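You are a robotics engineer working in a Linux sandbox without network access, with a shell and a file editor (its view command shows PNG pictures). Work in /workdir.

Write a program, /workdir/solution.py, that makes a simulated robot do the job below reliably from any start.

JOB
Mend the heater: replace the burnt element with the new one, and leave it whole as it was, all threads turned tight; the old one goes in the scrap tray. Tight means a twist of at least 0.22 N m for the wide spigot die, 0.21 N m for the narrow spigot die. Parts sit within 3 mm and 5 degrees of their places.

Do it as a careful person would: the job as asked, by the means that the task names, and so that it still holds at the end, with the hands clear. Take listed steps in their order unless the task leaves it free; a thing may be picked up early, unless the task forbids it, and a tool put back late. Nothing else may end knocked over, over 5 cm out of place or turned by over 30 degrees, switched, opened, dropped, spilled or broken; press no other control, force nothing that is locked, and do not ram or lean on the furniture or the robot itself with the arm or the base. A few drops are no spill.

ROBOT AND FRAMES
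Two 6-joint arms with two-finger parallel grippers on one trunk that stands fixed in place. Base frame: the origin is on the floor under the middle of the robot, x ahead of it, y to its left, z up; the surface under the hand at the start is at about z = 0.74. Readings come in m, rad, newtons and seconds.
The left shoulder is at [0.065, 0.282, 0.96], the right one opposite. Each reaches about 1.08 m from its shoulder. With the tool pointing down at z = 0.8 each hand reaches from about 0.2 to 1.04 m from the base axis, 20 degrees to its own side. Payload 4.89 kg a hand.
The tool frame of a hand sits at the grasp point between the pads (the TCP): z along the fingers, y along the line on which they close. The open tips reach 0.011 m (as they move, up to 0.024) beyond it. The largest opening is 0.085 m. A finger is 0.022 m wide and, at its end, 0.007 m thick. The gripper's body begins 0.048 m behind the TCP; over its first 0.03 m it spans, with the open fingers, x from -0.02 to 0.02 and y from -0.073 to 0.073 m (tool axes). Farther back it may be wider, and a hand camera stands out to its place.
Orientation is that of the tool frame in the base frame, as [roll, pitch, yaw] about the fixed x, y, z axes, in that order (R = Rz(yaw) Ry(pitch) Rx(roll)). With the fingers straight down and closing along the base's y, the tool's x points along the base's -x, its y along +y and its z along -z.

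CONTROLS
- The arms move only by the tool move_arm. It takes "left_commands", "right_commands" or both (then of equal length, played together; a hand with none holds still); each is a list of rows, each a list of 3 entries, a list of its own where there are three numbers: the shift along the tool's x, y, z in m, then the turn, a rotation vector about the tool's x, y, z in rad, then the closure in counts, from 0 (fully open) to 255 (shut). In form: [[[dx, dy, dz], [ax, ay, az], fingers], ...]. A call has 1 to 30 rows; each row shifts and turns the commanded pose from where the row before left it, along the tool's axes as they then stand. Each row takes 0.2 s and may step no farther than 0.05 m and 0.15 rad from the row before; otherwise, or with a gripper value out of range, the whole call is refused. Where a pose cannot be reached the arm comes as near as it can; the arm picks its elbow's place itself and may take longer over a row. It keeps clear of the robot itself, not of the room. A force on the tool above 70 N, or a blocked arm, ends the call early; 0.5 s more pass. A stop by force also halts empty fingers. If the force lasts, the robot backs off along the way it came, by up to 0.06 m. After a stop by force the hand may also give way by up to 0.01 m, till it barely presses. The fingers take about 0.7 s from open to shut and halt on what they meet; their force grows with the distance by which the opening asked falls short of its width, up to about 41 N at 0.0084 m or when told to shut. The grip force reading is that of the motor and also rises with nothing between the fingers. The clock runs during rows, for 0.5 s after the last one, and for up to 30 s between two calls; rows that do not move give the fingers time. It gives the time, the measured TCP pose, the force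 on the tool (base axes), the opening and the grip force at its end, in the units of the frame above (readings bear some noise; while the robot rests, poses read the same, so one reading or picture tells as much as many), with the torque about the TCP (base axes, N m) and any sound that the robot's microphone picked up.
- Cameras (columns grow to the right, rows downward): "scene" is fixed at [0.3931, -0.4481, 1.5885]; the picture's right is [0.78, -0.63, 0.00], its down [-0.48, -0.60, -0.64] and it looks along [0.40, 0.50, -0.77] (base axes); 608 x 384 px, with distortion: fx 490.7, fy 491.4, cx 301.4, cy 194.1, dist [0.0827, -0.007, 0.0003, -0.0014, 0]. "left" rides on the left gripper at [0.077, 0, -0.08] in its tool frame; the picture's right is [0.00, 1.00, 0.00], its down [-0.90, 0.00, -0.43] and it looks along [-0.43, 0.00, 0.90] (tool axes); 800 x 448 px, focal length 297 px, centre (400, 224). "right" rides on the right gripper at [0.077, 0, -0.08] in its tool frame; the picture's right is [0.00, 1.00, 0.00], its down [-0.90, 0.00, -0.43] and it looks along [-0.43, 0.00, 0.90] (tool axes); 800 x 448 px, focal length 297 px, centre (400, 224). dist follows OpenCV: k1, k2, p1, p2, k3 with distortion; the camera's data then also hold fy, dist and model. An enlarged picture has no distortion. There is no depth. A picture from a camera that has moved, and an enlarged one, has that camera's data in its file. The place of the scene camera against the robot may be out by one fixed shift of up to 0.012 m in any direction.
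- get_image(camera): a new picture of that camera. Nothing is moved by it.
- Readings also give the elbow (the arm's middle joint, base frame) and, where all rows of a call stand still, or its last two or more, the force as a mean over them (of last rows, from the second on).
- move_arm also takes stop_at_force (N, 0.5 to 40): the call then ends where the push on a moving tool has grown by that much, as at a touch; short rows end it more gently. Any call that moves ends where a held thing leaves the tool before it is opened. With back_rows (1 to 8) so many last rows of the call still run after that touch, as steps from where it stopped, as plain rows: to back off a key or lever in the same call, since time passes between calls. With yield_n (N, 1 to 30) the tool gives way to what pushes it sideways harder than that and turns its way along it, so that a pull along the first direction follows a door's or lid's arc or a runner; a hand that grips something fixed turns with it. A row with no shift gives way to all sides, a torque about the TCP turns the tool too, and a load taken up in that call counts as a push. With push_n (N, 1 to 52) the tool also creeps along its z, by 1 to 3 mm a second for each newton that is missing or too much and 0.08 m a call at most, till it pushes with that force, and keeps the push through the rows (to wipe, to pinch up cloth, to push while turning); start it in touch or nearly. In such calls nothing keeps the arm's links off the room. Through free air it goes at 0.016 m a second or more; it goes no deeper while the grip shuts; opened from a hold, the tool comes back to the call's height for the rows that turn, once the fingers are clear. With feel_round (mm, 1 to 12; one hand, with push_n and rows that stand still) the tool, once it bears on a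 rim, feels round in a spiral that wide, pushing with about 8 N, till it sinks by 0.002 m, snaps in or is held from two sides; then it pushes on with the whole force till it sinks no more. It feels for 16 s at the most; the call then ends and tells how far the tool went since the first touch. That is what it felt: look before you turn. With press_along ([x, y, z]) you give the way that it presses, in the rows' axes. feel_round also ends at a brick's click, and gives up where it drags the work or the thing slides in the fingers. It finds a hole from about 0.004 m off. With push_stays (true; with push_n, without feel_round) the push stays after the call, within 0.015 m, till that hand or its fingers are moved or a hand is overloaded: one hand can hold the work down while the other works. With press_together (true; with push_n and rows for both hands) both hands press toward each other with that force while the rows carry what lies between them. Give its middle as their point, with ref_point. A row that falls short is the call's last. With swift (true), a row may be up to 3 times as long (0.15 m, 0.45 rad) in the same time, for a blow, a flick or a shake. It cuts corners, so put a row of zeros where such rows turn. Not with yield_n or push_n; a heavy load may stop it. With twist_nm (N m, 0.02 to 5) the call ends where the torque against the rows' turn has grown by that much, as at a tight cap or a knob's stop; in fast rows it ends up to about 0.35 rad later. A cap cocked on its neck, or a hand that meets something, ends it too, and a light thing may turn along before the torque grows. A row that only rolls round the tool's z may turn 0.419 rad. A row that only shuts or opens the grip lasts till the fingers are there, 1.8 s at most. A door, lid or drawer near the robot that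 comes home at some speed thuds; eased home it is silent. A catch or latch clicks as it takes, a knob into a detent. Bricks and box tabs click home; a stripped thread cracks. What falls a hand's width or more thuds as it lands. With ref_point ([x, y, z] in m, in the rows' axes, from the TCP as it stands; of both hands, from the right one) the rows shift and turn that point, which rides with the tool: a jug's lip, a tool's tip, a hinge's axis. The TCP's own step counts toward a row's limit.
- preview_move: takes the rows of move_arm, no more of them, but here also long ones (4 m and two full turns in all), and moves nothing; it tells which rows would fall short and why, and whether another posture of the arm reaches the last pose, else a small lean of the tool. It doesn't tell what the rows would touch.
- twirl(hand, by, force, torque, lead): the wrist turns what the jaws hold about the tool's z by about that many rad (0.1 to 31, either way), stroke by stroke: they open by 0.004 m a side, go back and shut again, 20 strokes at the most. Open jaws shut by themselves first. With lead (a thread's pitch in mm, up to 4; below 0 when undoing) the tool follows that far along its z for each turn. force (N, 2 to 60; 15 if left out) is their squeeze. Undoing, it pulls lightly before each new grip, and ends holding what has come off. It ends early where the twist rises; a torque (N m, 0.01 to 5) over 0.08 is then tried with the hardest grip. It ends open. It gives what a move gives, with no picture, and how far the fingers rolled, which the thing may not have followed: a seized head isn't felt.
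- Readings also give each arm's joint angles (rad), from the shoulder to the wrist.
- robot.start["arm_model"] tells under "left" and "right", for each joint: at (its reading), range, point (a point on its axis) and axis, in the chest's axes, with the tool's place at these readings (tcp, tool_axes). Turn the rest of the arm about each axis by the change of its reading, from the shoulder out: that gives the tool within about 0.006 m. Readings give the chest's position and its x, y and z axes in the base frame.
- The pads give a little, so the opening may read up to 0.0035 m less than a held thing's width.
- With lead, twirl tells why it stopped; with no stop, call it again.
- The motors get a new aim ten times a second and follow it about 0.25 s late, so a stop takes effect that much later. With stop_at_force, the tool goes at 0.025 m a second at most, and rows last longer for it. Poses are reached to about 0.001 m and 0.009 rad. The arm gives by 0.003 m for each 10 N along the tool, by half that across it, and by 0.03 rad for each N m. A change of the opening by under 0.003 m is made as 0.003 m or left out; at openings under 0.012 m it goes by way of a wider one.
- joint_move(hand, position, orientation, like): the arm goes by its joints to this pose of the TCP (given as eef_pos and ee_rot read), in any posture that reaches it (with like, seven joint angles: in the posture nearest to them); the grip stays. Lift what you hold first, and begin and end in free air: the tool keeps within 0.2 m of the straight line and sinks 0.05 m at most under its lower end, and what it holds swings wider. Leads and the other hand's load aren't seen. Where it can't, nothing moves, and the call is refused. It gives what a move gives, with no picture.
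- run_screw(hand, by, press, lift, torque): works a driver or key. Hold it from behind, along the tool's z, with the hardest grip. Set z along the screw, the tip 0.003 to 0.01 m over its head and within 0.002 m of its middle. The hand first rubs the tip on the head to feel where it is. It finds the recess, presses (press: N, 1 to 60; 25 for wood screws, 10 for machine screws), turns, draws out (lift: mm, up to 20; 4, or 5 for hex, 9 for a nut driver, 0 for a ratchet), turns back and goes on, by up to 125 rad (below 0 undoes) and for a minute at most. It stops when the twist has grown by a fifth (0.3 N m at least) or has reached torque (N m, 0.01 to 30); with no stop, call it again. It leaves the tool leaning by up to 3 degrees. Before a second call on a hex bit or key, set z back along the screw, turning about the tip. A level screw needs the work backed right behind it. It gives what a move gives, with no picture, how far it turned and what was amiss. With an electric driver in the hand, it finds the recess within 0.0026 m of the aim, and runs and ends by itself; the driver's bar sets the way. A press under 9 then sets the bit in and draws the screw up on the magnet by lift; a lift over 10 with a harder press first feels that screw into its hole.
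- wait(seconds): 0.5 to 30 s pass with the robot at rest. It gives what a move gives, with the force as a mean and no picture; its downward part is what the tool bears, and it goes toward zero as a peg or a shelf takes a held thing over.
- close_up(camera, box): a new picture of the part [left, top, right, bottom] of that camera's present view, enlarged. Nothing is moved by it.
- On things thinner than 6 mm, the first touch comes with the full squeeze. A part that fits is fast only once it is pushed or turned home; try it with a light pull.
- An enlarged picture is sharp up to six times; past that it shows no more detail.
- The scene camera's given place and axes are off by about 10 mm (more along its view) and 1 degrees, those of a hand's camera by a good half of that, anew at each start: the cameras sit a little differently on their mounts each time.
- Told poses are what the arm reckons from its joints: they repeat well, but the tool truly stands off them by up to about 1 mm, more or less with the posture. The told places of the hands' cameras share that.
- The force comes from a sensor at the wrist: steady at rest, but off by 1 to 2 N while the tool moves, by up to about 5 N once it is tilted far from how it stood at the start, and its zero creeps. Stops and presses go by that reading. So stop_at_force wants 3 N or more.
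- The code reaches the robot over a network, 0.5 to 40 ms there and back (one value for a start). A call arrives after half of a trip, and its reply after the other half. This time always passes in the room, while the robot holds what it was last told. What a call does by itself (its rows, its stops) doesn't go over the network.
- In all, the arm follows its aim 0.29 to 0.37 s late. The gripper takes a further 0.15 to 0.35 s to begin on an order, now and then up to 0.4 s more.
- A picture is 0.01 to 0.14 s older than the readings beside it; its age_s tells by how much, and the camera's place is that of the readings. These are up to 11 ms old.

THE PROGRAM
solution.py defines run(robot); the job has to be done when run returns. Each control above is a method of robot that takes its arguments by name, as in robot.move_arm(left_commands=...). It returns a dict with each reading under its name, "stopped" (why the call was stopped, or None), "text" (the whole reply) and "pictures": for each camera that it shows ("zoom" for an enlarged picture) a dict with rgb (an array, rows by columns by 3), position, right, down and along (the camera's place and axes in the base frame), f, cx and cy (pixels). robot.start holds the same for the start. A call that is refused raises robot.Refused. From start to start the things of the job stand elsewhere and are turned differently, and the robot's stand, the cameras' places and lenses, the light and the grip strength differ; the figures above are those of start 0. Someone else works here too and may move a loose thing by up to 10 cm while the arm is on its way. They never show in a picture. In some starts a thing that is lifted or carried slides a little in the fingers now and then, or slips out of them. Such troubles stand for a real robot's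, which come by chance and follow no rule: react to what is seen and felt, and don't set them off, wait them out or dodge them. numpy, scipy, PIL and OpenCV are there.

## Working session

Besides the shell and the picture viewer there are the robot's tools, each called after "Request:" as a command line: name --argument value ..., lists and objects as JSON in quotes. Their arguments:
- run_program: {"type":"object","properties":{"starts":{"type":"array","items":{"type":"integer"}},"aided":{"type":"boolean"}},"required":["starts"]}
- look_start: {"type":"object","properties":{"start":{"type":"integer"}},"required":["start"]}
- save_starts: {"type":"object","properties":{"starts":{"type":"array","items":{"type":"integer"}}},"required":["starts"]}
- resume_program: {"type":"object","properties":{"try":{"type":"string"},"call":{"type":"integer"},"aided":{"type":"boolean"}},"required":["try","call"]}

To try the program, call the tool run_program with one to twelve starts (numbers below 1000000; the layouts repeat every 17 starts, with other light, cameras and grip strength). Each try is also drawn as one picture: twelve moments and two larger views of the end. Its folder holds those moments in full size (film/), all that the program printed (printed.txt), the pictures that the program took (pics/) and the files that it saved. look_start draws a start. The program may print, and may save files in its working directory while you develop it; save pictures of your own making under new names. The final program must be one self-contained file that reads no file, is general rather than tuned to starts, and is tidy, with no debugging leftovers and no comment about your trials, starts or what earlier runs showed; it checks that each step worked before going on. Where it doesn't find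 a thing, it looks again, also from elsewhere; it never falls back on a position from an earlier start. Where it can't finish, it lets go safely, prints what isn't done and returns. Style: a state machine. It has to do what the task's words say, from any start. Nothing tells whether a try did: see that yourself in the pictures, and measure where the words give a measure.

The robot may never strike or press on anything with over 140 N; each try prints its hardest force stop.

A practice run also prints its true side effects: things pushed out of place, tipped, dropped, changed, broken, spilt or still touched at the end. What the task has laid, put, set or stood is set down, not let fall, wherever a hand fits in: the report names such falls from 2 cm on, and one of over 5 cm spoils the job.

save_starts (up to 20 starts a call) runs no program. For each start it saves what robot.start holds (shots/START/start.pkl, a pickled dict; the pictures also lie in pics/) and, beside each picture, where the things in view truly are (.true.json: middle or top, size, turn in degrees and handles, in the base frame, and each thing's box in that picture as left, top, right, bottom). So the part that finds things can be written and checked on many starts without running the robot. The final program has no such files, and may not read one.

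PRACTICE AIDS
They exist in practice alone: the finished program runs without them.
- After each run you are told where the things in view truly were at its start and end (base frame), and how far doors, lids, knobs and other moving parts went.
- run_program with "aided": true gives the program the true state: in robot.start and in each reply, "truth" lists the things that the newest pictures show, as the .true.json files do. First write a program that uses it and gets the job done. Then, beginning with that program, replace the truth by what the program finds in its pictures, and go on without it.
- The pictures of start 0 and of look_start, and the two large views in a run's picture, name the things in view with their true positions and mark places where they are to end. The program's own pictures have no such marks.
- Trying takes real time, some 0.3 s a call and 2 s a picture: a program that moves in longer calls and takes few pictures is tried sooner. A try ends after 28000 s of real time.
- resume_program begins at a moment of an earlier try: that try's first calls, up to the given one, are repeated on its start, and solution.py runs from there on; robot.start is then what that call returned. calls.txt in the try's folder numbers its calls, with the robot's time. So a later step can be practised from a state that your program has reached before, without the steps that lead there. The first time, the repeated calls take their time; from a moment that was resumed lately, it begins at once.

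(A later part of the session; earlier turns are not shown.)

```bash
cd /workdir/runs; sed -n '/ PLAN flat plate MAT/,/PLAN heat shield HEATER/p' 014_start2/printed.txt | grep -v "ASKEW\|IN_FIX" | cut -c1-190
```

```text
[205 t341 r544] PLAN flat plate MAT right
[205 t341 r544] AIM flat plate MAT left
[209 t350 r550] TAKE flat plate MAT left
[218 t360 r560] LIFT flat plate MAT left
[220 t363 r565] SET_DOWN flat plate MAT left
      !! call 221 stopped in row 11 (left hand): the held thing left the tool; the commanded pose is now the measured one
SET_DOWN: the left hand was stopped on its way
[221 t366 r569] RECOVER flat plate MAT left
[224 t371 r573] CALIBRATE flat plate MAT left
[224 t371 r573] TAKE_STOCK flat plate MAT left
      truth flat plate half [0.739, 0.065, 0.755] -89.0 0 [0.75, 0.76]
      truth grooved plate half [0.634, 0.041, 0.797] -89.0 0 [0.78, 0.814]
      fit p27 flat plate    LEVEL      q0.83 s1.00 (739.7 42.8 749.8 | 0.0 -0.0 90.5) d=[-2.6 -1.4 -0.2  0.  -0.  -8. ] col=[186 194 198]
[226 t374 r577] CHOOSE flat plate MAT left
[226 t374 r577] PLAN burnt element TRAY left
[226 t374 r577] SIGHT burnt element TRAY right
      fit p28 scrap tray    LEVEL      q0.61 s1.00 (547.6 -202.8 749.8 | -0.0 -0.0 89.9) d=[-2.   1.6 -0.2 -0.1 -0.  21.3] col=[153  81  84]
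[230 t381 r583] PLAN burnt element TRAY right
[230 t381 r583] AIM burnt element TRAY right
[233 t386 r588] TAKE burnt element TRAY right
[242 t397 r601] LIFT burnt element TRAY right
[244 t400 r605] SET_DOWN burnt element TRAY right
      truth burnt element [0.548, -0.199, 0.796] -90.0 0 [0.783, 0.808]
      fit p30 burnt element IN_GRIP    q0.73 s0.55 (548.1 -274.0 785.2 | -0.2 0.0 89.8) d=[ 0.4 -0.1 -0.2  0.1  1.2  2.5] col=[72 61 49]
      fit p30 burnt element SLID       q0.75 s0.55 (548.2 -274.3 784.7 | -0.1 0.1 89.9) d=[ 0.1 -0.1 -0.7  0.7  3.2  3. ] col=[72 62 50]
      truth burnt element [0.549, -0.2, 0.795] -90.0 0 [0.783, 0.807]
      fit p31 scrap tray    LEVEL      q0.54 s0.33 (549.0 -170.6 749.8 | 0.0 -0.0 89.9) d=[-0.1  3.6 -0.4  0.  -0.2 21.7] col=[134  62  62]
      fit p31 scrap tray    LEVEL      q0.61 s0.61 (549.0 -214.6 749.8 | 0.0 -0.0 89.9) d=[ -0.   -0.4  -0.4   0.   -0.1 -24.3] col=[154  88  91]
      fit p31 scrap tray    LEVEL      q0.61 s0.61 (549.0 -220.6 749.8 | 0.0 -0.0 89.9) d=[  0.    1.7  -0.4   0.   -0.1 -24.4] col=[150  88  89]
      fit p31 scrap tray    LEVEL      q0.61 s0.61 (549.0 -202.6 749.8 | 0.0 -0.0 89.9) d=[ -0.1  -2.4  -0.4   0.   -0.1 -24.1] col=[148  81  82]
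      fit p31 scrap tray    LEVEL      q0.61 s0.45 (548.9 -244.6 749.8 | 0.0 0.0 89.9) d=[ 0.  -2.3 -0.4  0.   0.  20.7] col=[124  60  53]
[253 t414 r626] VERIFY burnt element TRAY right
      truth burnt element [0.549, -0.2, 0.764] -90.0 0 [0.752, 0.776]
      fit p32 burnt element LEVEL      q0.87 s0.72 (548.8 -275.4 753.8 | -0.0 0.0 89.8) d=[-0.6 -0.1 -0.4 -0.   0.1  0. ] col=[100  86  66]
[255 t415 r627] TAKE_STOCK burnt element TRAY right
[255 t415 r627] CHOOSE burnt element TRAY right
[255 t415 r627] PLAN new element HEATER right
[255 t415 r627] SIGHT new element HEATER right
[258 t419 r631] PLAN new element HEATER right
[258 t419 r631] AIM new element HEATER right
      fit p34 new element   LEVEL      q0.49 s0.74 (796.4 -205.0 750.1 | -0.0 0.0 -54.3) d=[-0.7 -0.7  0.1 -0.1  0.  12.2] col=[187 190 188]
[261 t427 r638] TAKE new element HEATER right
      fit p35 new element   LEVEL      q0.55 s0.57 (794.9 -204.2 749.9 | -0.0 0.0 -55.0) d=[ -0.4   1.1  -0.1  -0.    0.1 -31.9] col=[150 152 153]
[271 t438 r651] LIFT new element HEATER right
[273 t442 r655] SEAT new element HEATER right
      truth element [0.633, 0.05, 0.831] -89.0 2 [0.815, 0.846]
      fit p36 new element   IN_GRIP    q0.67 s0.56 (634.8 -27.6 820.6 | -0.2 -0.3 90.9) d=[ 0.1 -0.  -0.1  0.   0.4 -0.5] col=[129 130 123]
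      fit p36 new element   SLID       q0.73 s0.55 (634.7 -26.2 823.0 | -0.2 2.9 90.9) d=[ 1.5 -0.   2.4 -1.2 55.4 -1.6] col=[128 128 123]
      seat -0.6115 [ 0.8 -1.3 -0.1] stopped in row 27 (right hand): the force on the tool changed by as much as was asked; the commanded pose now lies on the row's line, as far along as the 
[282 t462 r685] VERIFY new element HEATER right
      truth element [0.634, 0.048, 0.796] -89.0 0 [0.784, 0.808]
      fit p37 new element   ON_SEAT    q0.80 s0.72 (634.7 -27.0 785.3 | 0.1 0.2 90.9) d=[ 0.2  0.3 -0.7  1.9  2.9  3.7] col=[161 162 157]
[284 t463 r686] TAKE_STOCK new element HEATER right
[284 t463 r686] CHOOSE new element HEATER right
[284 t463 r686] PLAN flat plate HEATER right
[284 t463 r686] SIGHT flat plate HEATER left
[288 t472 r692] PLAN flat plate HEATER left
[288 t472 r692] AIM flat plate HEATER left
      fit p39 flat plate    LEVEL      q0.93 s1.00 (739.9 42.1 749.7 | -0.0 -0.0 90.5) d=[-0.7 -0.1 -0.3 -0.1 -0.3  0.4] col=[113 117 116]
[291 t475 r695] TAKE flat plate HEATER left
      truth flat plate half [0.74, 0.065, 0.755] -89.0 0 [0.75, 0.76]
      fit p40 flat plate    LEVEL      q0.79 s0.89 (739.7 42.1 749.5 | -0.0 -0.0 90.5) d=[-0.   0.2 -0.5 -0.1 -0.1 -0.3] col=[92 93 84]
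[301 t486 r707] LIFT flat plate HEATER left
[303 t489 r711] SEAT flat plate HEATER left
      truth flat plate half [0.634, 0.064, 0.826] -89.0 0 [0.821, 0.831]
      fit p41 flat plate    IN_GRIP    q0.89 s0.89 (634.0 40.4 820.5 | -0.0 0.0 90.5) d=[ 0.3  0.  -0.1 -0.2  0.5 -0.3] col=[90 94 94]
      seat 9.0308 [ 0.3  1.4 -1.5] stopped in row 17 (left hand): the force on the tool changed by as much as was asked; the commanded pose now lies on the row's line, as far along as the to
      !! call 310 the left tool went since the first touch: [0.0012, 0.0021, -0.0001] | stopped in row 3 (left hand): it sank and bears again, or is held from two sides; the commanded pose i
      felt 4.4308 [0.6351 0.0635 0.8219] [-0.9  0.3  0.7] the left tool went since the first touch: [0.0012, 0.0021, -0.0001] | stopped in row 3 (left hand): it sank and bears again, or is h
SEAT: the flat plate does not go onto its seat
[310 t505 r745] RECOVER flat plate HEATER left
[313 t510 r756] SET_DOWN flat plate MAT left
      truth flat plate half [0.74, 0.062, 0.786] -89.0 0 [0.781, 0.792]
      truth grooved plate half [0.635, 0.041, 0.797] -89.0 0 [0.78, 0.814]
      fit p42 flat plate    IN_GRIP    q0.03 s0.93 (741.2 41.8 785.4 | -0.1 0.1 90.8) d=[-0.1 -1.1 -0.1  0.3 -0.1 -2.8] col=[ 99 101  96]
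      fit p42 flat plate    SLID       q0.71 s0.89 (739.9 38.9 780.3 | -0.6 -0.4 90.8) d=[-2.9  0.2 -5.2 -7.7 -9.2 -2.4] col=[97 98 88]
[321 t522 r769] VERIFY flat plate MAT left
      truth flat plate half [0.739, 0.065, 0.755] -89.0 0 [0.75, 0.76]
      fit p43 flat plate    LEVEL      q0.93 s1.00 (739.7 41.6 749.6 | -0.0 -0.0 91.3) d=[ 0.4 -0.4 -0.4 -0.1 -0.3  1.7] col=[125 130 128]
[323 t523 r770] TAKE_STOCK flat plate MAT left
[323 t523 r770] CHOOSE flat plate MAT left
[323 t523 r770] PLAN flat plate HEATER left
[323 t523 r770] SIGHT flat plate HEATER left
[326 t526 r773] PLAN flat plate HEATER left
[326 t526 r773] AIM flat plate HEATER left
      fit p45 flat plate    LEVEL      q0.93 s1.00 (739.6 41.2 749.5 | -0.0 -0.0 91.3) d=[-0.4  0.1 -0.5 -0.1 -0.3 -0.2] col=[123 127 127]
[329 t530 r776] TAKE flat plate HEATER left
      truth flat plate half [0.74, 0.065, 0.755] -88.0 0 [0.75, 0.76]
      fit p46 flat plate    LEVEL      q0.80 s0.89 (740.1 41.3 749.6 | -0.0 -0.0 91.4) d=[ 0.1 -0.5 -0.4 -0.1 -0.1  1.8] col=[95 96 87]
[339 t541 r787] LIFT flat plate HEATER left
      !! call 341 stopped in row 5 (left hand): the held thing left the tool; the commanded pose is now the measured one
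[341 t545 r791] SEAT flat plate HEATER left
SEAT: the flat plate has slipped out of the fingers
[342 t548 r794] RECOVER flat plate HEATER left
[345 t552 r797] CALIBRATE flat plate HEATER left
[345 t552 r797] TAKE_STOCK flat plate HEATER left
      truth flat plate half [0.74, 0.063, 0.755] -88.0 0 [0.75, 0.76]
      fit p47 flat plate    LEVEL      q0.88 s0.57 (740.6 39.9 749.9 | 0.0 -0.0 91.8) d=[ 0.6  2.5 -0.1  0.  -0.  15.9] col=[180 186 190]
[347 t555 r800] CHOOSE flat plate HEATER left
[347 t555 r800] PLAN flat plate HEATER left
[347 t555 r800] SIGHT flat plate HEATER left
[350 t561 r804] PLAN flat plate HEATER left
[350 t561 r804] AIM flat plate HEATER left
      fit p49 flat plate    LEVEL      q0.93 s1.00 (741.1 39.5 749.5 | -0.0 -0.0 91.7) d=[-0.4 -0.5 -0.5 -0.1 -0.3 -1.9] col=[113 118 116]
[353 t564 r806] TAKE flat plate HEATER left
      fit p50 flat plate    LEVEL      q0.77 s0.89 (740.7 39.5 749.5 | -0.0 -0.0 91.7) d=[-0.1  0.5 -0.5 -0.1 -0.  -1.4] col=[96 97 88]
[363 t575 r816] LIFT flat plate HEATER left
[365 t578 r821] SEAT flat plate HEATER left
      truth flat plate half [0.634, 0.063, 0.825] -89.0 0 [0.82, 0.831]
      fit p51 flat plate    IN_GRIP    q0.89 s0.89 (634.7 39.7 819.7 | 0.1 -0.4 90.7) d=[-0.1 -0.4 -0.3  0.2  0.6 -0.6] col=[ 99 104 103]
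      seat -0.4662 [ 0.6  0.2 -0.9] stopped in row 25 (left hand): the force on the tool changed by as much as was asked; the commanded pose now lies on the row's line, as far along as the t
[373 t592 r838] VERIFY flat plate HEATER left
      truth flat plate half [0.634, 0.064, 0.799] -90.0 0 [0.794, 0.804]
      fit p52 flat plate    ON_SEAT    q0.75 s1.00 (634.0 40.7 793.7 | -0.1 -0.2 90.3) d=[ 0.3  0.4 -0.3 -0.9 -2.8 -4.9] col=[130 136 140]
[375 t594 r839] TAKE_STOCK flat plate HEATER left
[375 t594 r839] CHOOSE flat plate HEATER left
[375 t594 r839] PLAN heat shield HEATER left
```

```bash
cd /workdir/runs; sed -n '/TAKE_STOCK None/,/TAKE narrow/p' 014_start14/printed.txt | cut -c1-190; grep "truth scrap tray\|truth element" 014_start14/printed.txt
```

```text
[49 t79 r96] TAKE_STOCK None None right
      fit p14 scrap tray    LEVEL      q0.87 s0.58 (590.1 -23.7 750.9 | -0.0 -0.0 8.8) d=[  1.4   5.5   0.1  -0.   -0.  -73.8] col=[186  75  71]
      fit p15 new element   LEVEL      q0.58 s0.63 (834.6 -228.3 750.8 | -0.0 -0.0 -16.6) d=[ -2.9   3.3  -0.   -0.   -0.  -29.6] col=[255 255 255]
      fit p15 new element   ASKEW      q0.60 s0.64 (835.6 -228.7 749.9 | -0.7 -1.5 -16.7) d=[ -1.8   3.2  -0.9 -11.8 -26.6 -30.9] col=[255 255 255]
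      fit p15 new element   LEVEL      q0.33 s0.55 (846.4 -231.6 750.8 | -0.0 0.0 -16.8) d=[ -0.8   2.5  -0.   -0.    0.  -32.7] col=[158 160 150]
      fit p15 new element   ASKEW      q0.51 s0.57 (844.8 -230.6 753.1 | 1.1 8.1 -14.7) d=[ -2.6   3.    2.3  18.8 142.    1.3] col=[145 146 135]
      fit p15 new element   LEVEL      q0.14 s0.50 (828.9 -224.8 750.8 | 0.0 0.0 8.2) d=[ 1.2 -3.6  0.   0.   0.  25.3] col=[254 254 254]
      fit p15 new element   ASKEW      q0.20 s0.51 (829.5 -224.8 753.2 | 2.2 1.9 5.6) d=[  1.8  -3.6   2.4  38.5  32.  -20.2] col=[255 254 254]
      fit p15 new element   LEVEL      q0.28 s0.48 (835.6 -227.1 750.8 | 0.0 0.0 -1.2) d=[ 2.7  1.1 -0.   0.   0.   2.5] col=[255 254 254]
      fit p15 new element   ASKEW      q0.30 s0.51 (834.7 -226.4 750.3 | 2.3 -0.0 -2.3) d=[  1.8   1.8  -0.6  40.7  -0.4 -17.3] col=[255 255 255]
      fit p15 new element   LEVEL      q0.17 s0.56 (709.5 -40.6 750.8 | -0.0 0.0 98.0) d=[ -0.4   2.4  -0.   -0.    0.  -13.2] col=[117 122 116]
      fit p15 new element   ASKEW      q0.20 s0.55 (709.5 -40.9 751.3 | -1.2 -0.1 98.0) d=[ -0.7   2.4   0.5 -21.   -2.4 -13.3] col=[105 110 105]
[54 t87 r106] CHOOSE None None right
[54 t87 r106] PLAN narrow die MAT right
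[54 t87 r106] AIM narrow die MAT left
      fit p16 heater        IN_FIXTURE q0.78 s1.00 (733.7 40.8 780.8 | 0.0 0.0 90.1) d=[ 0.2 -0.   0.   0.   0.   0.1] col=[165 130  63]
[58 t95 r115] TAKE narrow die MAT left
      truth element [0.908, -0.249, 0.76] 164.0 0 [0.748, 0.772]
      truth scrap tray [0.639, 0.058, 0.762] 98.0 0 [0.75, 0.775]
```

View /workdir/runs/014_start2/film.png

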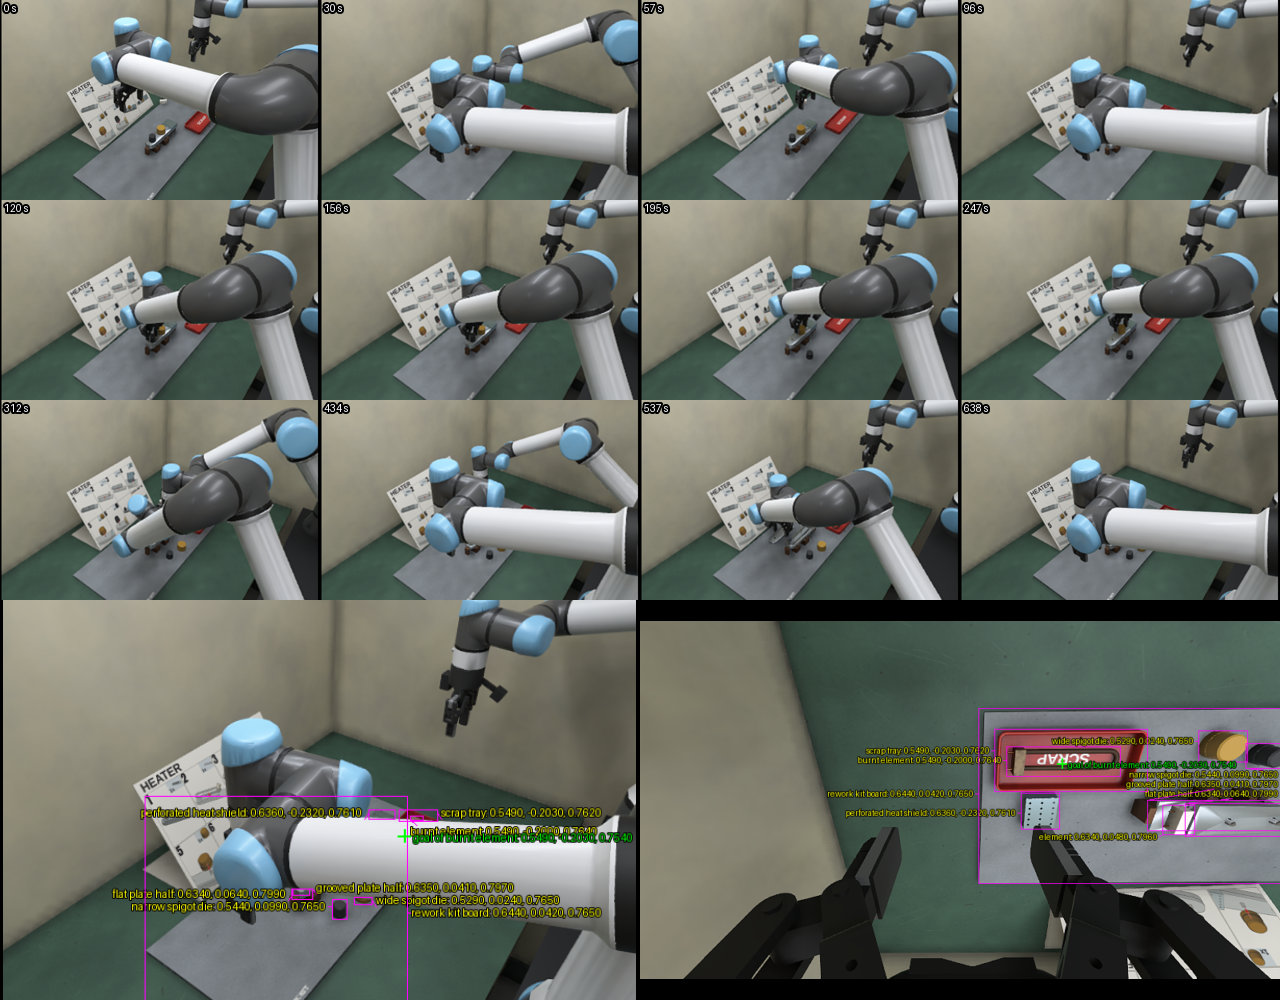

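```bash
cd /workdir/dev && wc -l *.py
```

```text
    37 b1.py
    22 b2.py
    10 b3.py
    79 b4.py
    15 b5.py
    96 base.py
    13 build.py
    28 bundle.py
     7 ck.py
    53 e1.py
     7 ed.py
     8 grid.py
   103 harness.py
    70 lib.py
    90 p0_head.py
   121 p1_shape.py
   138 p2_parts.py
   219 p3_vision.py
   223 p4_arm.py
   301 p5_bench.py
   569 p6_job.py
    11 showfit.py
    23 t1.py
    30 t2.py
    28 x1.py
  2301 total
```

```bash
cd /workdir/dev && cat p0_head.py p1_shape.py p2_parts.py
```

```text
import copy
import enum
import functools
import itertools
import math

import cv2
import numpy as np
from scipy.optimize import least_squares
from scipy.spatial.transform import Rotation

MM = 0.001
X, Y, Z = np.eye(3)
DOWN = np.diag([-1.0, 1.0, -1.0])

# The gripper: closure counts, the openings they give, and the fingertips' reach beyond the tool point.
CLOSURES = (255, 200, 160, 140, 120, 100, 80, 40, 0)
GAPS = np.array([0, 18.5, 31.2, 38.5, 45.1, 52.4, 58.3, 72.4, 85.1]) * MM
TIP_REACHES = np.array([24.2, 24.1, 23.6, 22.8, 21.7, 20.4, 19.4, 15.5, 10.9]) * MM


class Trouble(Exception):
    """A step has not worked."""


# ---------------------------------------------------------------- poses

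def rot(axis, angle):
    return cv2.Rodrigues(np.asarray(axis, float) * angle)[0]


def rotvec(R):
    return Rotation.from_matrix(R).as_rotvec()


def pose(position=(0, 0, 0), rotation=None):
    T = np.eye(4)
    T[:3, 3] = position
    if rotation is not None:
        T[:3, :3] = rotation
    return T


def flat_pose(x, y, z, yaw=0.0):
    return pose((x, y, z), rot((0, 0, 1), yaw))


def nudge(step):
    """The pose for a 6-vector of shift and rotation vector."""
    return pose(step[:3], rot(step[3:], 1))


def offset(A, B):
    """The 6-vector that takes pose A to pose B, in A's axes."""
    D = inverse(A) @ B
    return np.r_[D[:3, 3], rotvec(D[:3, :3])]


def inverse(T):
    return pose(-T[:3, :3].T @ T[:3, 3], T[:3, :3].T)


def moved(T, shift):
    return pose(T[:3, 3] + shift, T[:3, :3])


def turned(T, rotation, centre):
    return pose(centre + rotation @ (T[:3, 3] - centre), rotation @ T[:3, :3])


def apply(T, points):
    return np.asarray(points, float) @ T[:3, :3].T + T[:3, 3]


def heading(T):
    return math.atan2(T[1, 0], T[0, 0])


def swing(a, b):
    """The rotation vector that takes direction a to direction b the shortest way."""
    axis = np.cross(a, b)
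    return unit(axis) * math.atan2(np.linalg.norm(axis), a @ b)


def wrap(angle):
    return (angle + math.pi) % (2 * math.pi) - math.pi


def unit(v):
    return v / np.maximum(np.linalg.norm(v, axis=-1, keepdims=True), 1e-12)


# ---------------------------------------------------------------- shapes

class Shape:
    """Edges, round rods and convex solids of a rigid thing. Built in mm, kept in m."""

    def __init__(self):
        self.points = np.zeros((0, 3))
        self.tangents = np.zeros((0, 3))
        self.radii = np.zeros(0)
        self.solids = []
        self.corners = np.zeros((0, 3))
        self.labels = []  #DEV

    def _add(self, points, tangents, radius=0.0):
        self.points = np.vstack([self.points, points * MM])
        self.tangents = np.vstack([self.tangents, unit(tangents)])
        self.radii = np.r_[self.radii, np.full(len(points), radius * MM)]
        self.labels += [len(set(self.labels))] * len(points)  #DEV

    def line(self, a, b, radius=0.0, step=2.5):
        """A straight edge, or with a radius the two outlines of a rod."""
        a, b = np.array(a, float), np.array(b, float)
        n = max(1, round(np.linalg.norm(b - a) / step))
        points = a + np.outer((np.arange(n) + 0.5) / n, b - a)
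        for r in {radius, -radius}:
            self._add(points, np.tile(b - a, (n, 1)), r)

    def rim(self, corners, z, closed=True, step=2.5):
        corners = [(x, y, z) for x, y in corners]
        for a, b in zip(corners, corners[1:] + corners[:closed]):
            self.line(a, b, step=step)

    def arc(self, x, y, z, r, start=0.0, sweep=2 * math.pi, radius=0.0, step=2.0):
        n = max(8, round(r * sweep / step))
        a = start + sweep * (np.arange(n) + 0.5) / n
        c, s, zero = np.cos(a), np.sin(a), np.zeros(n)
        for side in {radius, -radius}:
            self._add(np.c_[x + r * c, y + r * s, zero + z], np.c_[-s, c, zero], side)

    def prism(self, corners, low, high):
        """A convex solid over an anticlockwise outline; it hides the edges behind it."""
        a = np.array(corners, float) * MM
        d = unit(np.roll(a, -1, 0) - a)
        normals = np.c_[d[:, 1], -d[:, 0], np.zeros(len(a))]
        sides = np.c_[normals, (normals[:, :2] * a).sum(1)]
        self.solids.append(np.vstack([sides, [0, 0, 1, high * MM], [0, 0, -1, -low * MM]]))
        for z in (low, high):
            self.corners = np.vstack([self.corners, np.c_[a, np.full(len(a), z * MM)]])
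        return self

    def block(self, corners, low, high):
        """A prism with all its edges."""
        corners = [tuple(c) for c in corners]
        for z in (low, high):
            self.rim(corners, z, step=6)
        for x, y in corners:
            self.line((x, y, low), (x, y, high), step=6)
        self.prism(corners, low, high)

    def post(self, x, y, r, low, high):
        a = np.arange(16) * math.pi / 8
        self.prism(np.c_[x + r * np.cos(a), y + r * np.sin(a)], low, high)

    def join(self, other, T):
        self.points = np.vstack([self.points, apply(T, other.points)])
        self.tangents = np.vstack([self.tangents, other.tangents @ T[:3, :3].T])
        self.radii = np.r_[self.radii, other.radii]
        self.solids += other.solids_at(T)
        self.corners = np.vstack([self.corners, apply(T, other.corners)])
        self.labels += [l + 100 * (1 + max(self.labels + [-100]) // 100) for l in other.labels]  #DEV
        return self

    def solids_at(self, T):
        return [move_solid(T, s) for s in self.solids]

    def seen_from(self, eye):
        """The edge points for an eye at this place in the shape's own frame."""
        sight = eye - self.points
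        sight -= self.tangents * (sight * self.tangents).sum(1, keepdims=True)
        sine = np.abs(self.radii) / np.maximum(np.linalg.norm(sight, axis=1), 0.03)
        sight = unit(sight)
        across = np.cross(self.tangents, sight) * (self.radii * np.sqrt(1 - sine ** 2))[:, None]
        return self.points + across + sight * (np.abs(self.radii) * sine)[:, None]


def move_solid(T, planes):
    normals = planes[:, :3] @ T[:3, :3].T
    return np.c_[normals, planes[:, 3] + normals @ T[:3, 3]]


def hidden(points, eye, solids, skin):
    """Which points have a solid, grown by skin, between them and the eye."""
    out = np.zeros(len(points), bool)
    for planes in solids:
        outside = points @ planes[:, :3].T - planes[:, 3] - skin
        rate = (eye - points) @ planes[:, :3].T
        t = -outside / np.where(np.abs(rate) < 1e-9, 1e-9, rate)
        enter = np.where(rate < 0, t, 0.0).max(1).clip(0)
        leave = np.where(rate >= 0, t, 1.0).min(1).clip(None, 1)
        out |= enter < leave
    return out


def clearance(points, solids):
    """About how far the nearest of the points stays outside the solids."""
    if not solids:
        return 1.0
    planes = np.vstack(solids)
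    firsts = np.cumsum([0] + [len(s) for s in solids[:-1]])
    return np.maximum.reduceat(planes[:, :3] @ points.T - planes[:, 3:], firsts).min()


def box(x0, x1, y0, y1):
    return [(x0, y0), (x1, y0), (x1, y1), (x0, y1)]


def mirrored(half):
    """The anticlockwise outline whose left half, from tail to nose, is given."""
    return [(x, -y) for x, y in half] + half[::-1]


# The heater's frame: x towards its nose, z up, the origin under the wide die's stud.

STUD_PITCH = 66
PLATE_SIDE = [(-51.6, 26), (78, 21.3), (92, 15.6), (97.6, 8.8)]


def die_shape(r):
    s = Shape()
    s.arc(0, 0, 30, r - 2)
    s.arc(0, 0, 27.7, r)
    s.arc(0, 0, 10.2, r + 1.35)
    s.arc(0, 0, 0.4, r + 1.35)
    s.line((0, 0, 13), (0, 0, 27), radius=r)
    s.line((0, 0, 0), (0, 0, 10), radius=r + 1.35)
    s.post(0, 0, r, 0, 27.7)
    s.post(0, 0, r + 1.35, 0, 10.2)
    s.post(0, 0, r - 2, 27.7, 30)
    return s


def plate_shape():
    s = Shape()
    outline = mirrored(PLATE_SIDE)
    s.rim(outline, 9.9)
    s.rim(outline, 0.3)
    for x in (0, STUD_PITCH):
        s.arc(x, 0, 10, 4.5, step=0.8)
    s.prism(outline, 0, 10)
    return s


def shield_shape():
    s = Shape()
    length, width, height = 25.85, 27.8, 22.5
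    s.rim(box(-length, length, -width, width), height)
    for y in (-width, width):
        s.line((-length, y, 0), (length, y, 0))
        for x in (-length, length):
            s.line((x, y, 0), (x, y, 22))
    for x in (-19, 0, 19):
        for y in range(-20, 21, 10):
            s.arc(x, y, height, 1.9)
    s.prism(box(-length, length, -width, width), 21, height)
    s.prism(box(-length, length, -width, -26.6), 0, 22)
    s.prism(box(-length, length, 26.6, width), 0, 22)
    return s


def element_shape():
    s = Shape()
    block, bend = box(-7.9, 7.9, -19.8, 19.8), 140
    s.rim(block, 21.8)
    s.rim(block, 0.2)
    for x, y in block:
        s.line((x, y, 1), (x, y, 21))
    for y in (-13, 13):
        s.line((8, y, 4), (bend, y, 4), radius=4, step=4)
        s.prism(box(8, bend + 10, y - 2.8, y + 2.8), 1.2, 6.8)
    s.arc(bend, 0, 4, 13, -math.pi / 2, math.pi, radius=4, step=2.5)
    s.prism(block, 0, 22)
    s.prism(box(bend + 10.2, bend + 15.8, -8, 8), 1.2, 6.8)
    return s


def stud_shape():
    s = Shape()
    s.arc(0, 0, 34, 3, step=0.8)
    s.line((0, 0, 15), (0, 0, 32), radius=4, step=1.5)
    s.post(0, 0, 3.7, 14, 33)
    return s


def grooved_shape():
    s = Shape()
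    outline = mirrored([(-56.3, 26)] + PLATE_SIDE[1:])
    s.rim(outline, 13.8, closed=False)
    s.rim(outline, 0.2, closed=False)
    tail = [(-56.3, 26), (-96, 26), (-96, -26), (-56.3, -26)]
    s.rim(tail, 5.8, closed=False)
    s.rim(tail, 0.2, closed=False)
    for r, x in ((8.1, -51.8), (17.4, -56.3)):
        s.arc(71.4, 0, 14, r, -math.pi / 2, math.pi)
        for y in (-r, r):
            s.line((x, y, 14), (71.4, y, 14), step=4)
    s.line((-51.8, -8.1, 14), (-51.8, 8.1, 14), step=1.5)
    for y in (-1, 1):
        s.line((-56.3, 17.4 * y, 14), (-56.3, 26 * y, 14), step=1.5)
    for x in (0, STUD_PITCH):
        s.join(stud_shape(), pose((x * MM, 0, 0)))
    s.prism(outline, 0, 14)
    s.prism(box(-96, -56.3, -26, 26), 0, 6)
    return s


def tray_shape():
    s = Shape()
    for side in (-1, 1):
        s.line((-92, side * 45, 24), (92, side * 45, 24), step=6)
        s.line((side * 105, -33, 24), (side * 105, 33, 24), step=3)
    for wall in (box(-105, 105, -45, -41), box(-105, 105, 41, 45), box(-105, -101, -45, 45), box(101, 105, -45, 45)):
        s.prism(wall, 0, 25)
    return s


def leaflet_shape():
    """A card that leans back on a stand. The origin is the middle of its foot; x points back."""
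    s = Shape()
    s.line((0, -211, 0), (0, 211, 0), step=12)
    for y in (-211, 211):
        s.line((0, y, 0), (140, y, 250), step=12)
    s.join(Shape().prism([(0, 0), (193, 0), (148, 265)], -211, 211), pose(rotation=rot(X, math.pi / 2)))
    return s


@functools.lru_cache(maxsize=None)
def hand_shape(gap):
    """The gripper, its camera and the wrist in the tool frame, at an opening in whole mm."""
    s, side = Shape(), Shape()
    y, tip = gap / 2, tip_reach(gap * MM) / MM
    for half_width, outline in (
            (11, [(y, tip), (y, tip - 38), (y + 7.5, tip - 38), (y + 7.5, tip)]),
            (14, [(y + 3, tip - 24), (y + 3, tip - 58), (y + 31, tip - 58), (y + 31, tip - 46), (y + 10, tip - 24)]),
            (20, [(y + 18, tip - 45), (8, -80), (8, -100), (68, -100), (68, -84), (y + 31, tip - 48)])):
        for corners in (outline, [(-a, b) for a, b in outline[::-1]]):
            side.block(corners, -half_width, half_width)
    s.join(side, pose(rotation=np.array([Y, Z, X]).T))
    s.block(box(-20, 20, -42, 42), -80, -48)
    s.block(box(52, 116, -26, 26), -140, -68)
    ring = np.arange(12) * math.pi / 6
    s.block(np.c_[np.cos(ring), np.sin(ring)] * 50, -260, -80)
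    return s


def tip_reach(gap):
    """How far the fingertips stand beyond the tool point."""
    return np.interp(gap, GAPS, TIP_REACHES)
```

```bash
cd /workdir/dev && cat p3_vision.py
```

```text
# ---------------------------------------------------------------- pictures and fitting

def camera_pose(picture):
    axes = np.stack([picture["right"], picture["down"], picture["along"]], 1)
    return pose(picture["position"], Rotation.from_matrix(axes).as_matrix())


class View:
    """One picture of a hand's camera, with the solids that may stand in its way."""

    def __init__(self, picture, mount_error, hand=()):
        self.rgb = picture["rgb"]
        self.picture = picture  #DEV
        self.told = camera_pose(picture)
        self.camera = self.told @ mount_error
        self.focal = picture["f"]
        self.centre = np.array([picture["cx"], picture["cy"]]) - 0.5
        self.hand, self.blinds = list(hand), list(hand)
        self.smooth = cv2.GaussianBlur(np.sqrt(self.rgb.astype(np.float32) + 8) * 16, (0, 0), 0.8)

    def reduced_to(self, colour_test):
        """The same view with no edges but the outlines of one colour."""
        view = copy.copy(self)
        mask = colour_test(*np.moveaxis(cv2.GaussianBlur(self.rgb.astype(np.float32), (0, 0), 0.7), 2, 0))
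        view.smooth = cv2.GaussianBlur(np.dstack([mask * np.float32(80)] * 3), (0, 0), 1.0)
        return view

    @property
    def eye(self):
        return self.camera[:3, 3]

    def project(self, points, camera=None):
        local = apply(inverse(self.camera if camera is None else camera), points)
        return local[..., :2] / np.maximum(local[..., 2:], 1e-3) * self.focal + self.centre

    def inside(self, pixels, margin=3):
        h, w = self.rgb.shape[:2]
        return ((pixels > margin) & (pixels < (w - 1 - margin, h - 1 - margin))).all(-1)

    def sample(self, pixels, image=None):
        pixels = np.clip(pixels, -9, 9000).astype(np.float32)
        return cv2.remap(self.smooth if image is None else image, pixels[..., 0], pixels[..., 1],
                         cv2.INTER_LINEAR, borderMode=cv2.BORDER_REPLICATE)

    def colour(self, points):
        """The median colour at those of the points that are in sight, or None."""
        pixels = self.project(points)
        seen = self.inside(pixels) & ~hidden(points, self.eye, self.blinds, 0)
        return np.median(self.sample(pixels[None, seen], self.rgb)[0], 0) if seen.any() else None


class Edges:
    """The edge points of a shape that a view shows, and the picture's edges beside them."""

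    def __init__(self, view, shape, T, reach):
        eye = apply(inverse(T), view.eye)
        local = shape.seen_from(eye)
        world = apply(T, local)
        pixels = view.project(world)
        keep = ~hidden(local, eye, shape.solids, -0.4 * MM)
        self.facing = int(keep.sum())
        keep &= view.inside(pixels)
        keep[keep] = ~hidden(world[keep], view.eye, view.blinds, 1.5 * MM)
        self.view, self.local, self.pixels = view, local[keep], pixels[keep]
        self.count = int(keep.sum())
        self.keep = keep  #DEV
        if self.count == 0:
            return
        world = world[keep]
        along = unit(view.project(world + shape.tangents[keep] @ T[:3, :3].T * 1e-4) - self.pixels)
        self.normals = np.c_[along[:, 1], -along[:, 0]]
        self.scale = view.focal / apply(inverse(view.camera), world)[:, 2]
        self._search(along, reach)

    def _search(self, along, reach):
        span = math.ceil(reach * np.median(self.scale)) + 2
        steps = np.arange(-span - 1, span + 1.25, 0.5)
        line = self.pixels[:, None] + steps[None, :, None] * self.normals[:, None]
        before, middle, after = (self.view.sample(line + k * along[:, None]) for k in (-1.2, 0, 1.2))
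        profile = (before + middle + after) / 3
        slope = np.linalg.norm(profile[:, 2:] - profile[:, :-2], axis=2)
        slant = np.linalg.norm(after - before, axis=2)[:, 1:-1] / 2.4
        left, peak, right = slope[:, :-2], slope[:, 1:-1], slope[:, 2:]
        is_peak = (peak >= left) & (peak > right) & (peak > 2.0) & (slant[:, 1:-1] < 0.5 * peak + 1.0)
        where = steps[2:-2] + 0.25 * (right - left) / np.maximum(2 * peak - left - right, 1e-6) * is_peak
        strength = is_peak * peak ** 2 / (peak ** 2 + 6.0 ** 2)
        near = np.exp(-2.0 * (where / (reach * self.scale[:, None] + 1.5)) ** 2)
        best = (strength * near * peak ** 0.25).argmax(1)
        rows = np.arange(self.count)
        self.found = where[rows, best]
        self.strength = strength[rows, best]

    def support(self):
        """The share of the edges that the picture bears out, in the direction where it is least."""
        hits = self.strength * (np.abs(self.found) < 0.7 + 0.4 * MM * self.scale)
        expected = self.normals.T @ self.normals + 0.5 * np.eye(2)
        return np.linalg.eigvals(np.linalg.solve(expected, self.normals.T * hits @ self.normals)).real.min()

    def misses(self, T, camera):
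        """How far the found edges lie from the shape's, in pixels."""
        shift = self.view.project(apply(T, self.local), camera) - self.pixels
        return self.found - (shift * self.normals).sum(1)


class Fit:
    """Fits a shape's pose to the edges in some views, and on request the camera's mount too.

    The spread says how far the pose may be from the guess, as six standard deviations in the
    shape's own axes. The share says how much of the shape is in sight, the quality how much of
    that the pictures bear out.
    """

    def __init__(self, shape, guess, views, spread, reach=3 * MM, mount_spread=None, start=None):
        self.shape, self.guess, self.views = shape, guess, views
        self.spread = np.r_[spread, [] if mount_spread is None else mount_spread]
        self.x = np.zeros(len(self.spread)) if start is None else start
        self.mount_guess = inverse(views[0].told) @ views[0].camera
        reaches = []
        while reach > 0.6 * MM:
            reaches.append(reach)
            reach *= 0.7
        for reach in reaches + [0.6 * MM] * 2:
            self._improve(reach)
        self.pose = self._pose(self.x)
        edges = self._edges(0.6 * MM)
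        self.quality = sum(e.support() for e in edges) / len(views)
        self.share = sum(e.count / e.facing for e in edges) / len(views)

    def _pose(self, x):
        return self.guess @ nudge(x[:6])

    def _mount(self, x):
        return self.mount_guess @ nudge(x[6:]) if len(x) > 6 else self.mount_guess

    def _edges(self, reach):
        self.mount_error = self._mount(self.x)
        for view in self.views:
            view.camera = view.told @ self.mount_error
        edges = (Edges(view, self.shape, self._pose(self.x), reach) for view in self.views)
        return [e for e in edges if e.count]

    def _improve(self, reach):
        edges = self._edges(reach)
        if not edges:
            return

        def misses(x):
            T, mount = self._pose(x), self._mount(x)
            return np.concatenate([e.misses(T, e.view.told @ mount) for e in edges])

        scale = np.concatenate([e.scale for e in edges])
        strength = np.concatenate([e.strength for e in edges])
        r = misses(self.x)
        J = np.stack([(r - misses(self.x + 1e-6 * d)) / 1e-6 for d in np.eye(len(self.x))], 1)
        noise, width = 1.0 + 0.5 * MM * scale, 0.4 + 0.35 * reach * scale
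        prior, step = self.spread ** -2.0, np.zeros(len(self.x))
        for _ in range(5):
            weight = strength / noise ** 2 / (1 + ((r - J @ step) / width) ** 2) ** 2
            step = np.linalg.solve(J.T @ (J * weight[:, None]) + np.diag(prior),
                                   J.T @ (weight * r) - prior * self.x)
        self.x = self.x + step


def thorough_fit(shape, guess, views, spread, reach):
    """The best of several fits from slightly different starts, since glints can mislead one."""
    fits = [Fit(shape, guess, views, spread, reach)]
    if 0.2 < fits[0].quality < 0.85:
        kicks = np.diag(np.minimum(spread, (0, 1.5 * MM, 0, 0, 0, 0.025)))[[1, 5]]
        starts = [np.zeros(6)] + [fits[0].x + side * kick for kick in kicks for side in (-1, 1)]
        fits += [Fit(shape, guess, views, spread, 2 * MM, start=start) for start in starts]
    return max(fits, key=lambda fit: fit.quality + 0.02 * (fit is fits[0]))


def edge_maps(view, xs, ys, z):
    """How strongly the level plane at z shows an edge near each grid point, for 8 directions."""
    cell = xs[1] - xs[0]
    grid = np.stack([*np.meshgrid(xs, ys), np.full((len(ys), len(xs)), z)], -1)
    pixels = view.project(grid)
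    blur = 0.3 * cell * view.focal / np.linalg.norm(view.eye - grid.mean((0, 1)))
    flat = view.sample(pixels, cv2.GaussianBlur(view.smooth, (0, 0), max(blur, 0.3)))
    gx, gy = (cv2.Sobel(flat, cv2.CV_32F, *d) / 4 for d in ((1, 0), (0, 1)))
    slopes = [np.linalg.norm(gy * math.cos(a) - gx * math.sin(a), axis=2) for a in np.arange(8) * math.pi / 8]
    maps = []
    for k in range(8):
        clear = np.maximum(slopes[k] - 1.2 * slopes[(k + 4) % 8], 0) ** 2
        near = cv2.dilate(clear / (clear + 12.0 ** 2), np.ones((3, 3)))
        maps.append(np.where(view.inside(pixels), near - 0.6 * cv2.blur(near, (13, 13)), 0.1).astype(np.float32))
    return maps


def search(view, shape, centre, radius, yaws, cell=2 * MM):
    """The likeliest poses of a shape that lies level near the centre, with a yaw in this range."""
    middle = shape.points.mean(0) * (1, 1, 0)
    keep = np.abs(shape.tangents[:, 2]) < 0.99
    for side in (X, Y, -X, -Y):
        eye = middle + Z + 0.3 * side
        keep &= ~hidden(shape.seen_from(eye), eye, shape.solids, -0.4 * MM)
    chosen = np.random.default_rng(0).permutation(np.flatnonzero(keep))[:90]
    points, tangents = shape.seen_from(middle + Z)[chosen] - middle, shape.tangents[chosen]
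    size = np.linalg.norm(points[:, :2], axis=1).max()
    pad, n = math.ceil(size / cell) + 1, math.ceil(radius / cell)
    xs, ys = (c + np.arange(-n - pad, n + pad + 1) * cell for c in centre[:2])
    levels = np.round(points[:, 2] / (3 * MM))
    maps = {k: edge_maps(view, xs, ys, centre[2] + points[levels == k, 2].mean()) for k in set(levels)}
    best, best_yaw = np.full((2, 2 * n + 1, 2 * n + 1), -1e9, np.float32)
    for yaw in np.linspace(*yaws, 1 + math.ceil((yaws[1] - yaws[0]) * size / (2.5 * cell))):
        spots, ways = points @ rot(Z, yaw).T, tangents @ rot(Z, yaw).T
        sight = spots + centre - view.eye
        ways = ways - sight * ways[:, 2:] / sight[:, 2:]
        ways = np.round(np.arctan2(ways[:, 1], ways[:, 0]) * 8 / math.pi).astype(int) % 8
        spots = np.round(spots / cell).astype(int) + pad
        score = sum(maps[k][w][j:j + 2 * n + 1, i:i + 2 * n + 1] for k, w, (i, j, _) in zip(levels, ways, spots))
        best_yaw[score > best] = yaw
        best = np.maximum(best, score)
    peaks = np.argwhere((best == cv2.dilate(best, np.ones((5, 5)))) & (best > 0.2 * len(points)))
    return [flat_pose(xs[i + pad], ys[j + pad], centre[2], float(best_yaw[j, i])) @ pose(-middle)
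            for j, i in sorted(peaks, key=lambda p: -best[tuple(p)])[:60]]
```

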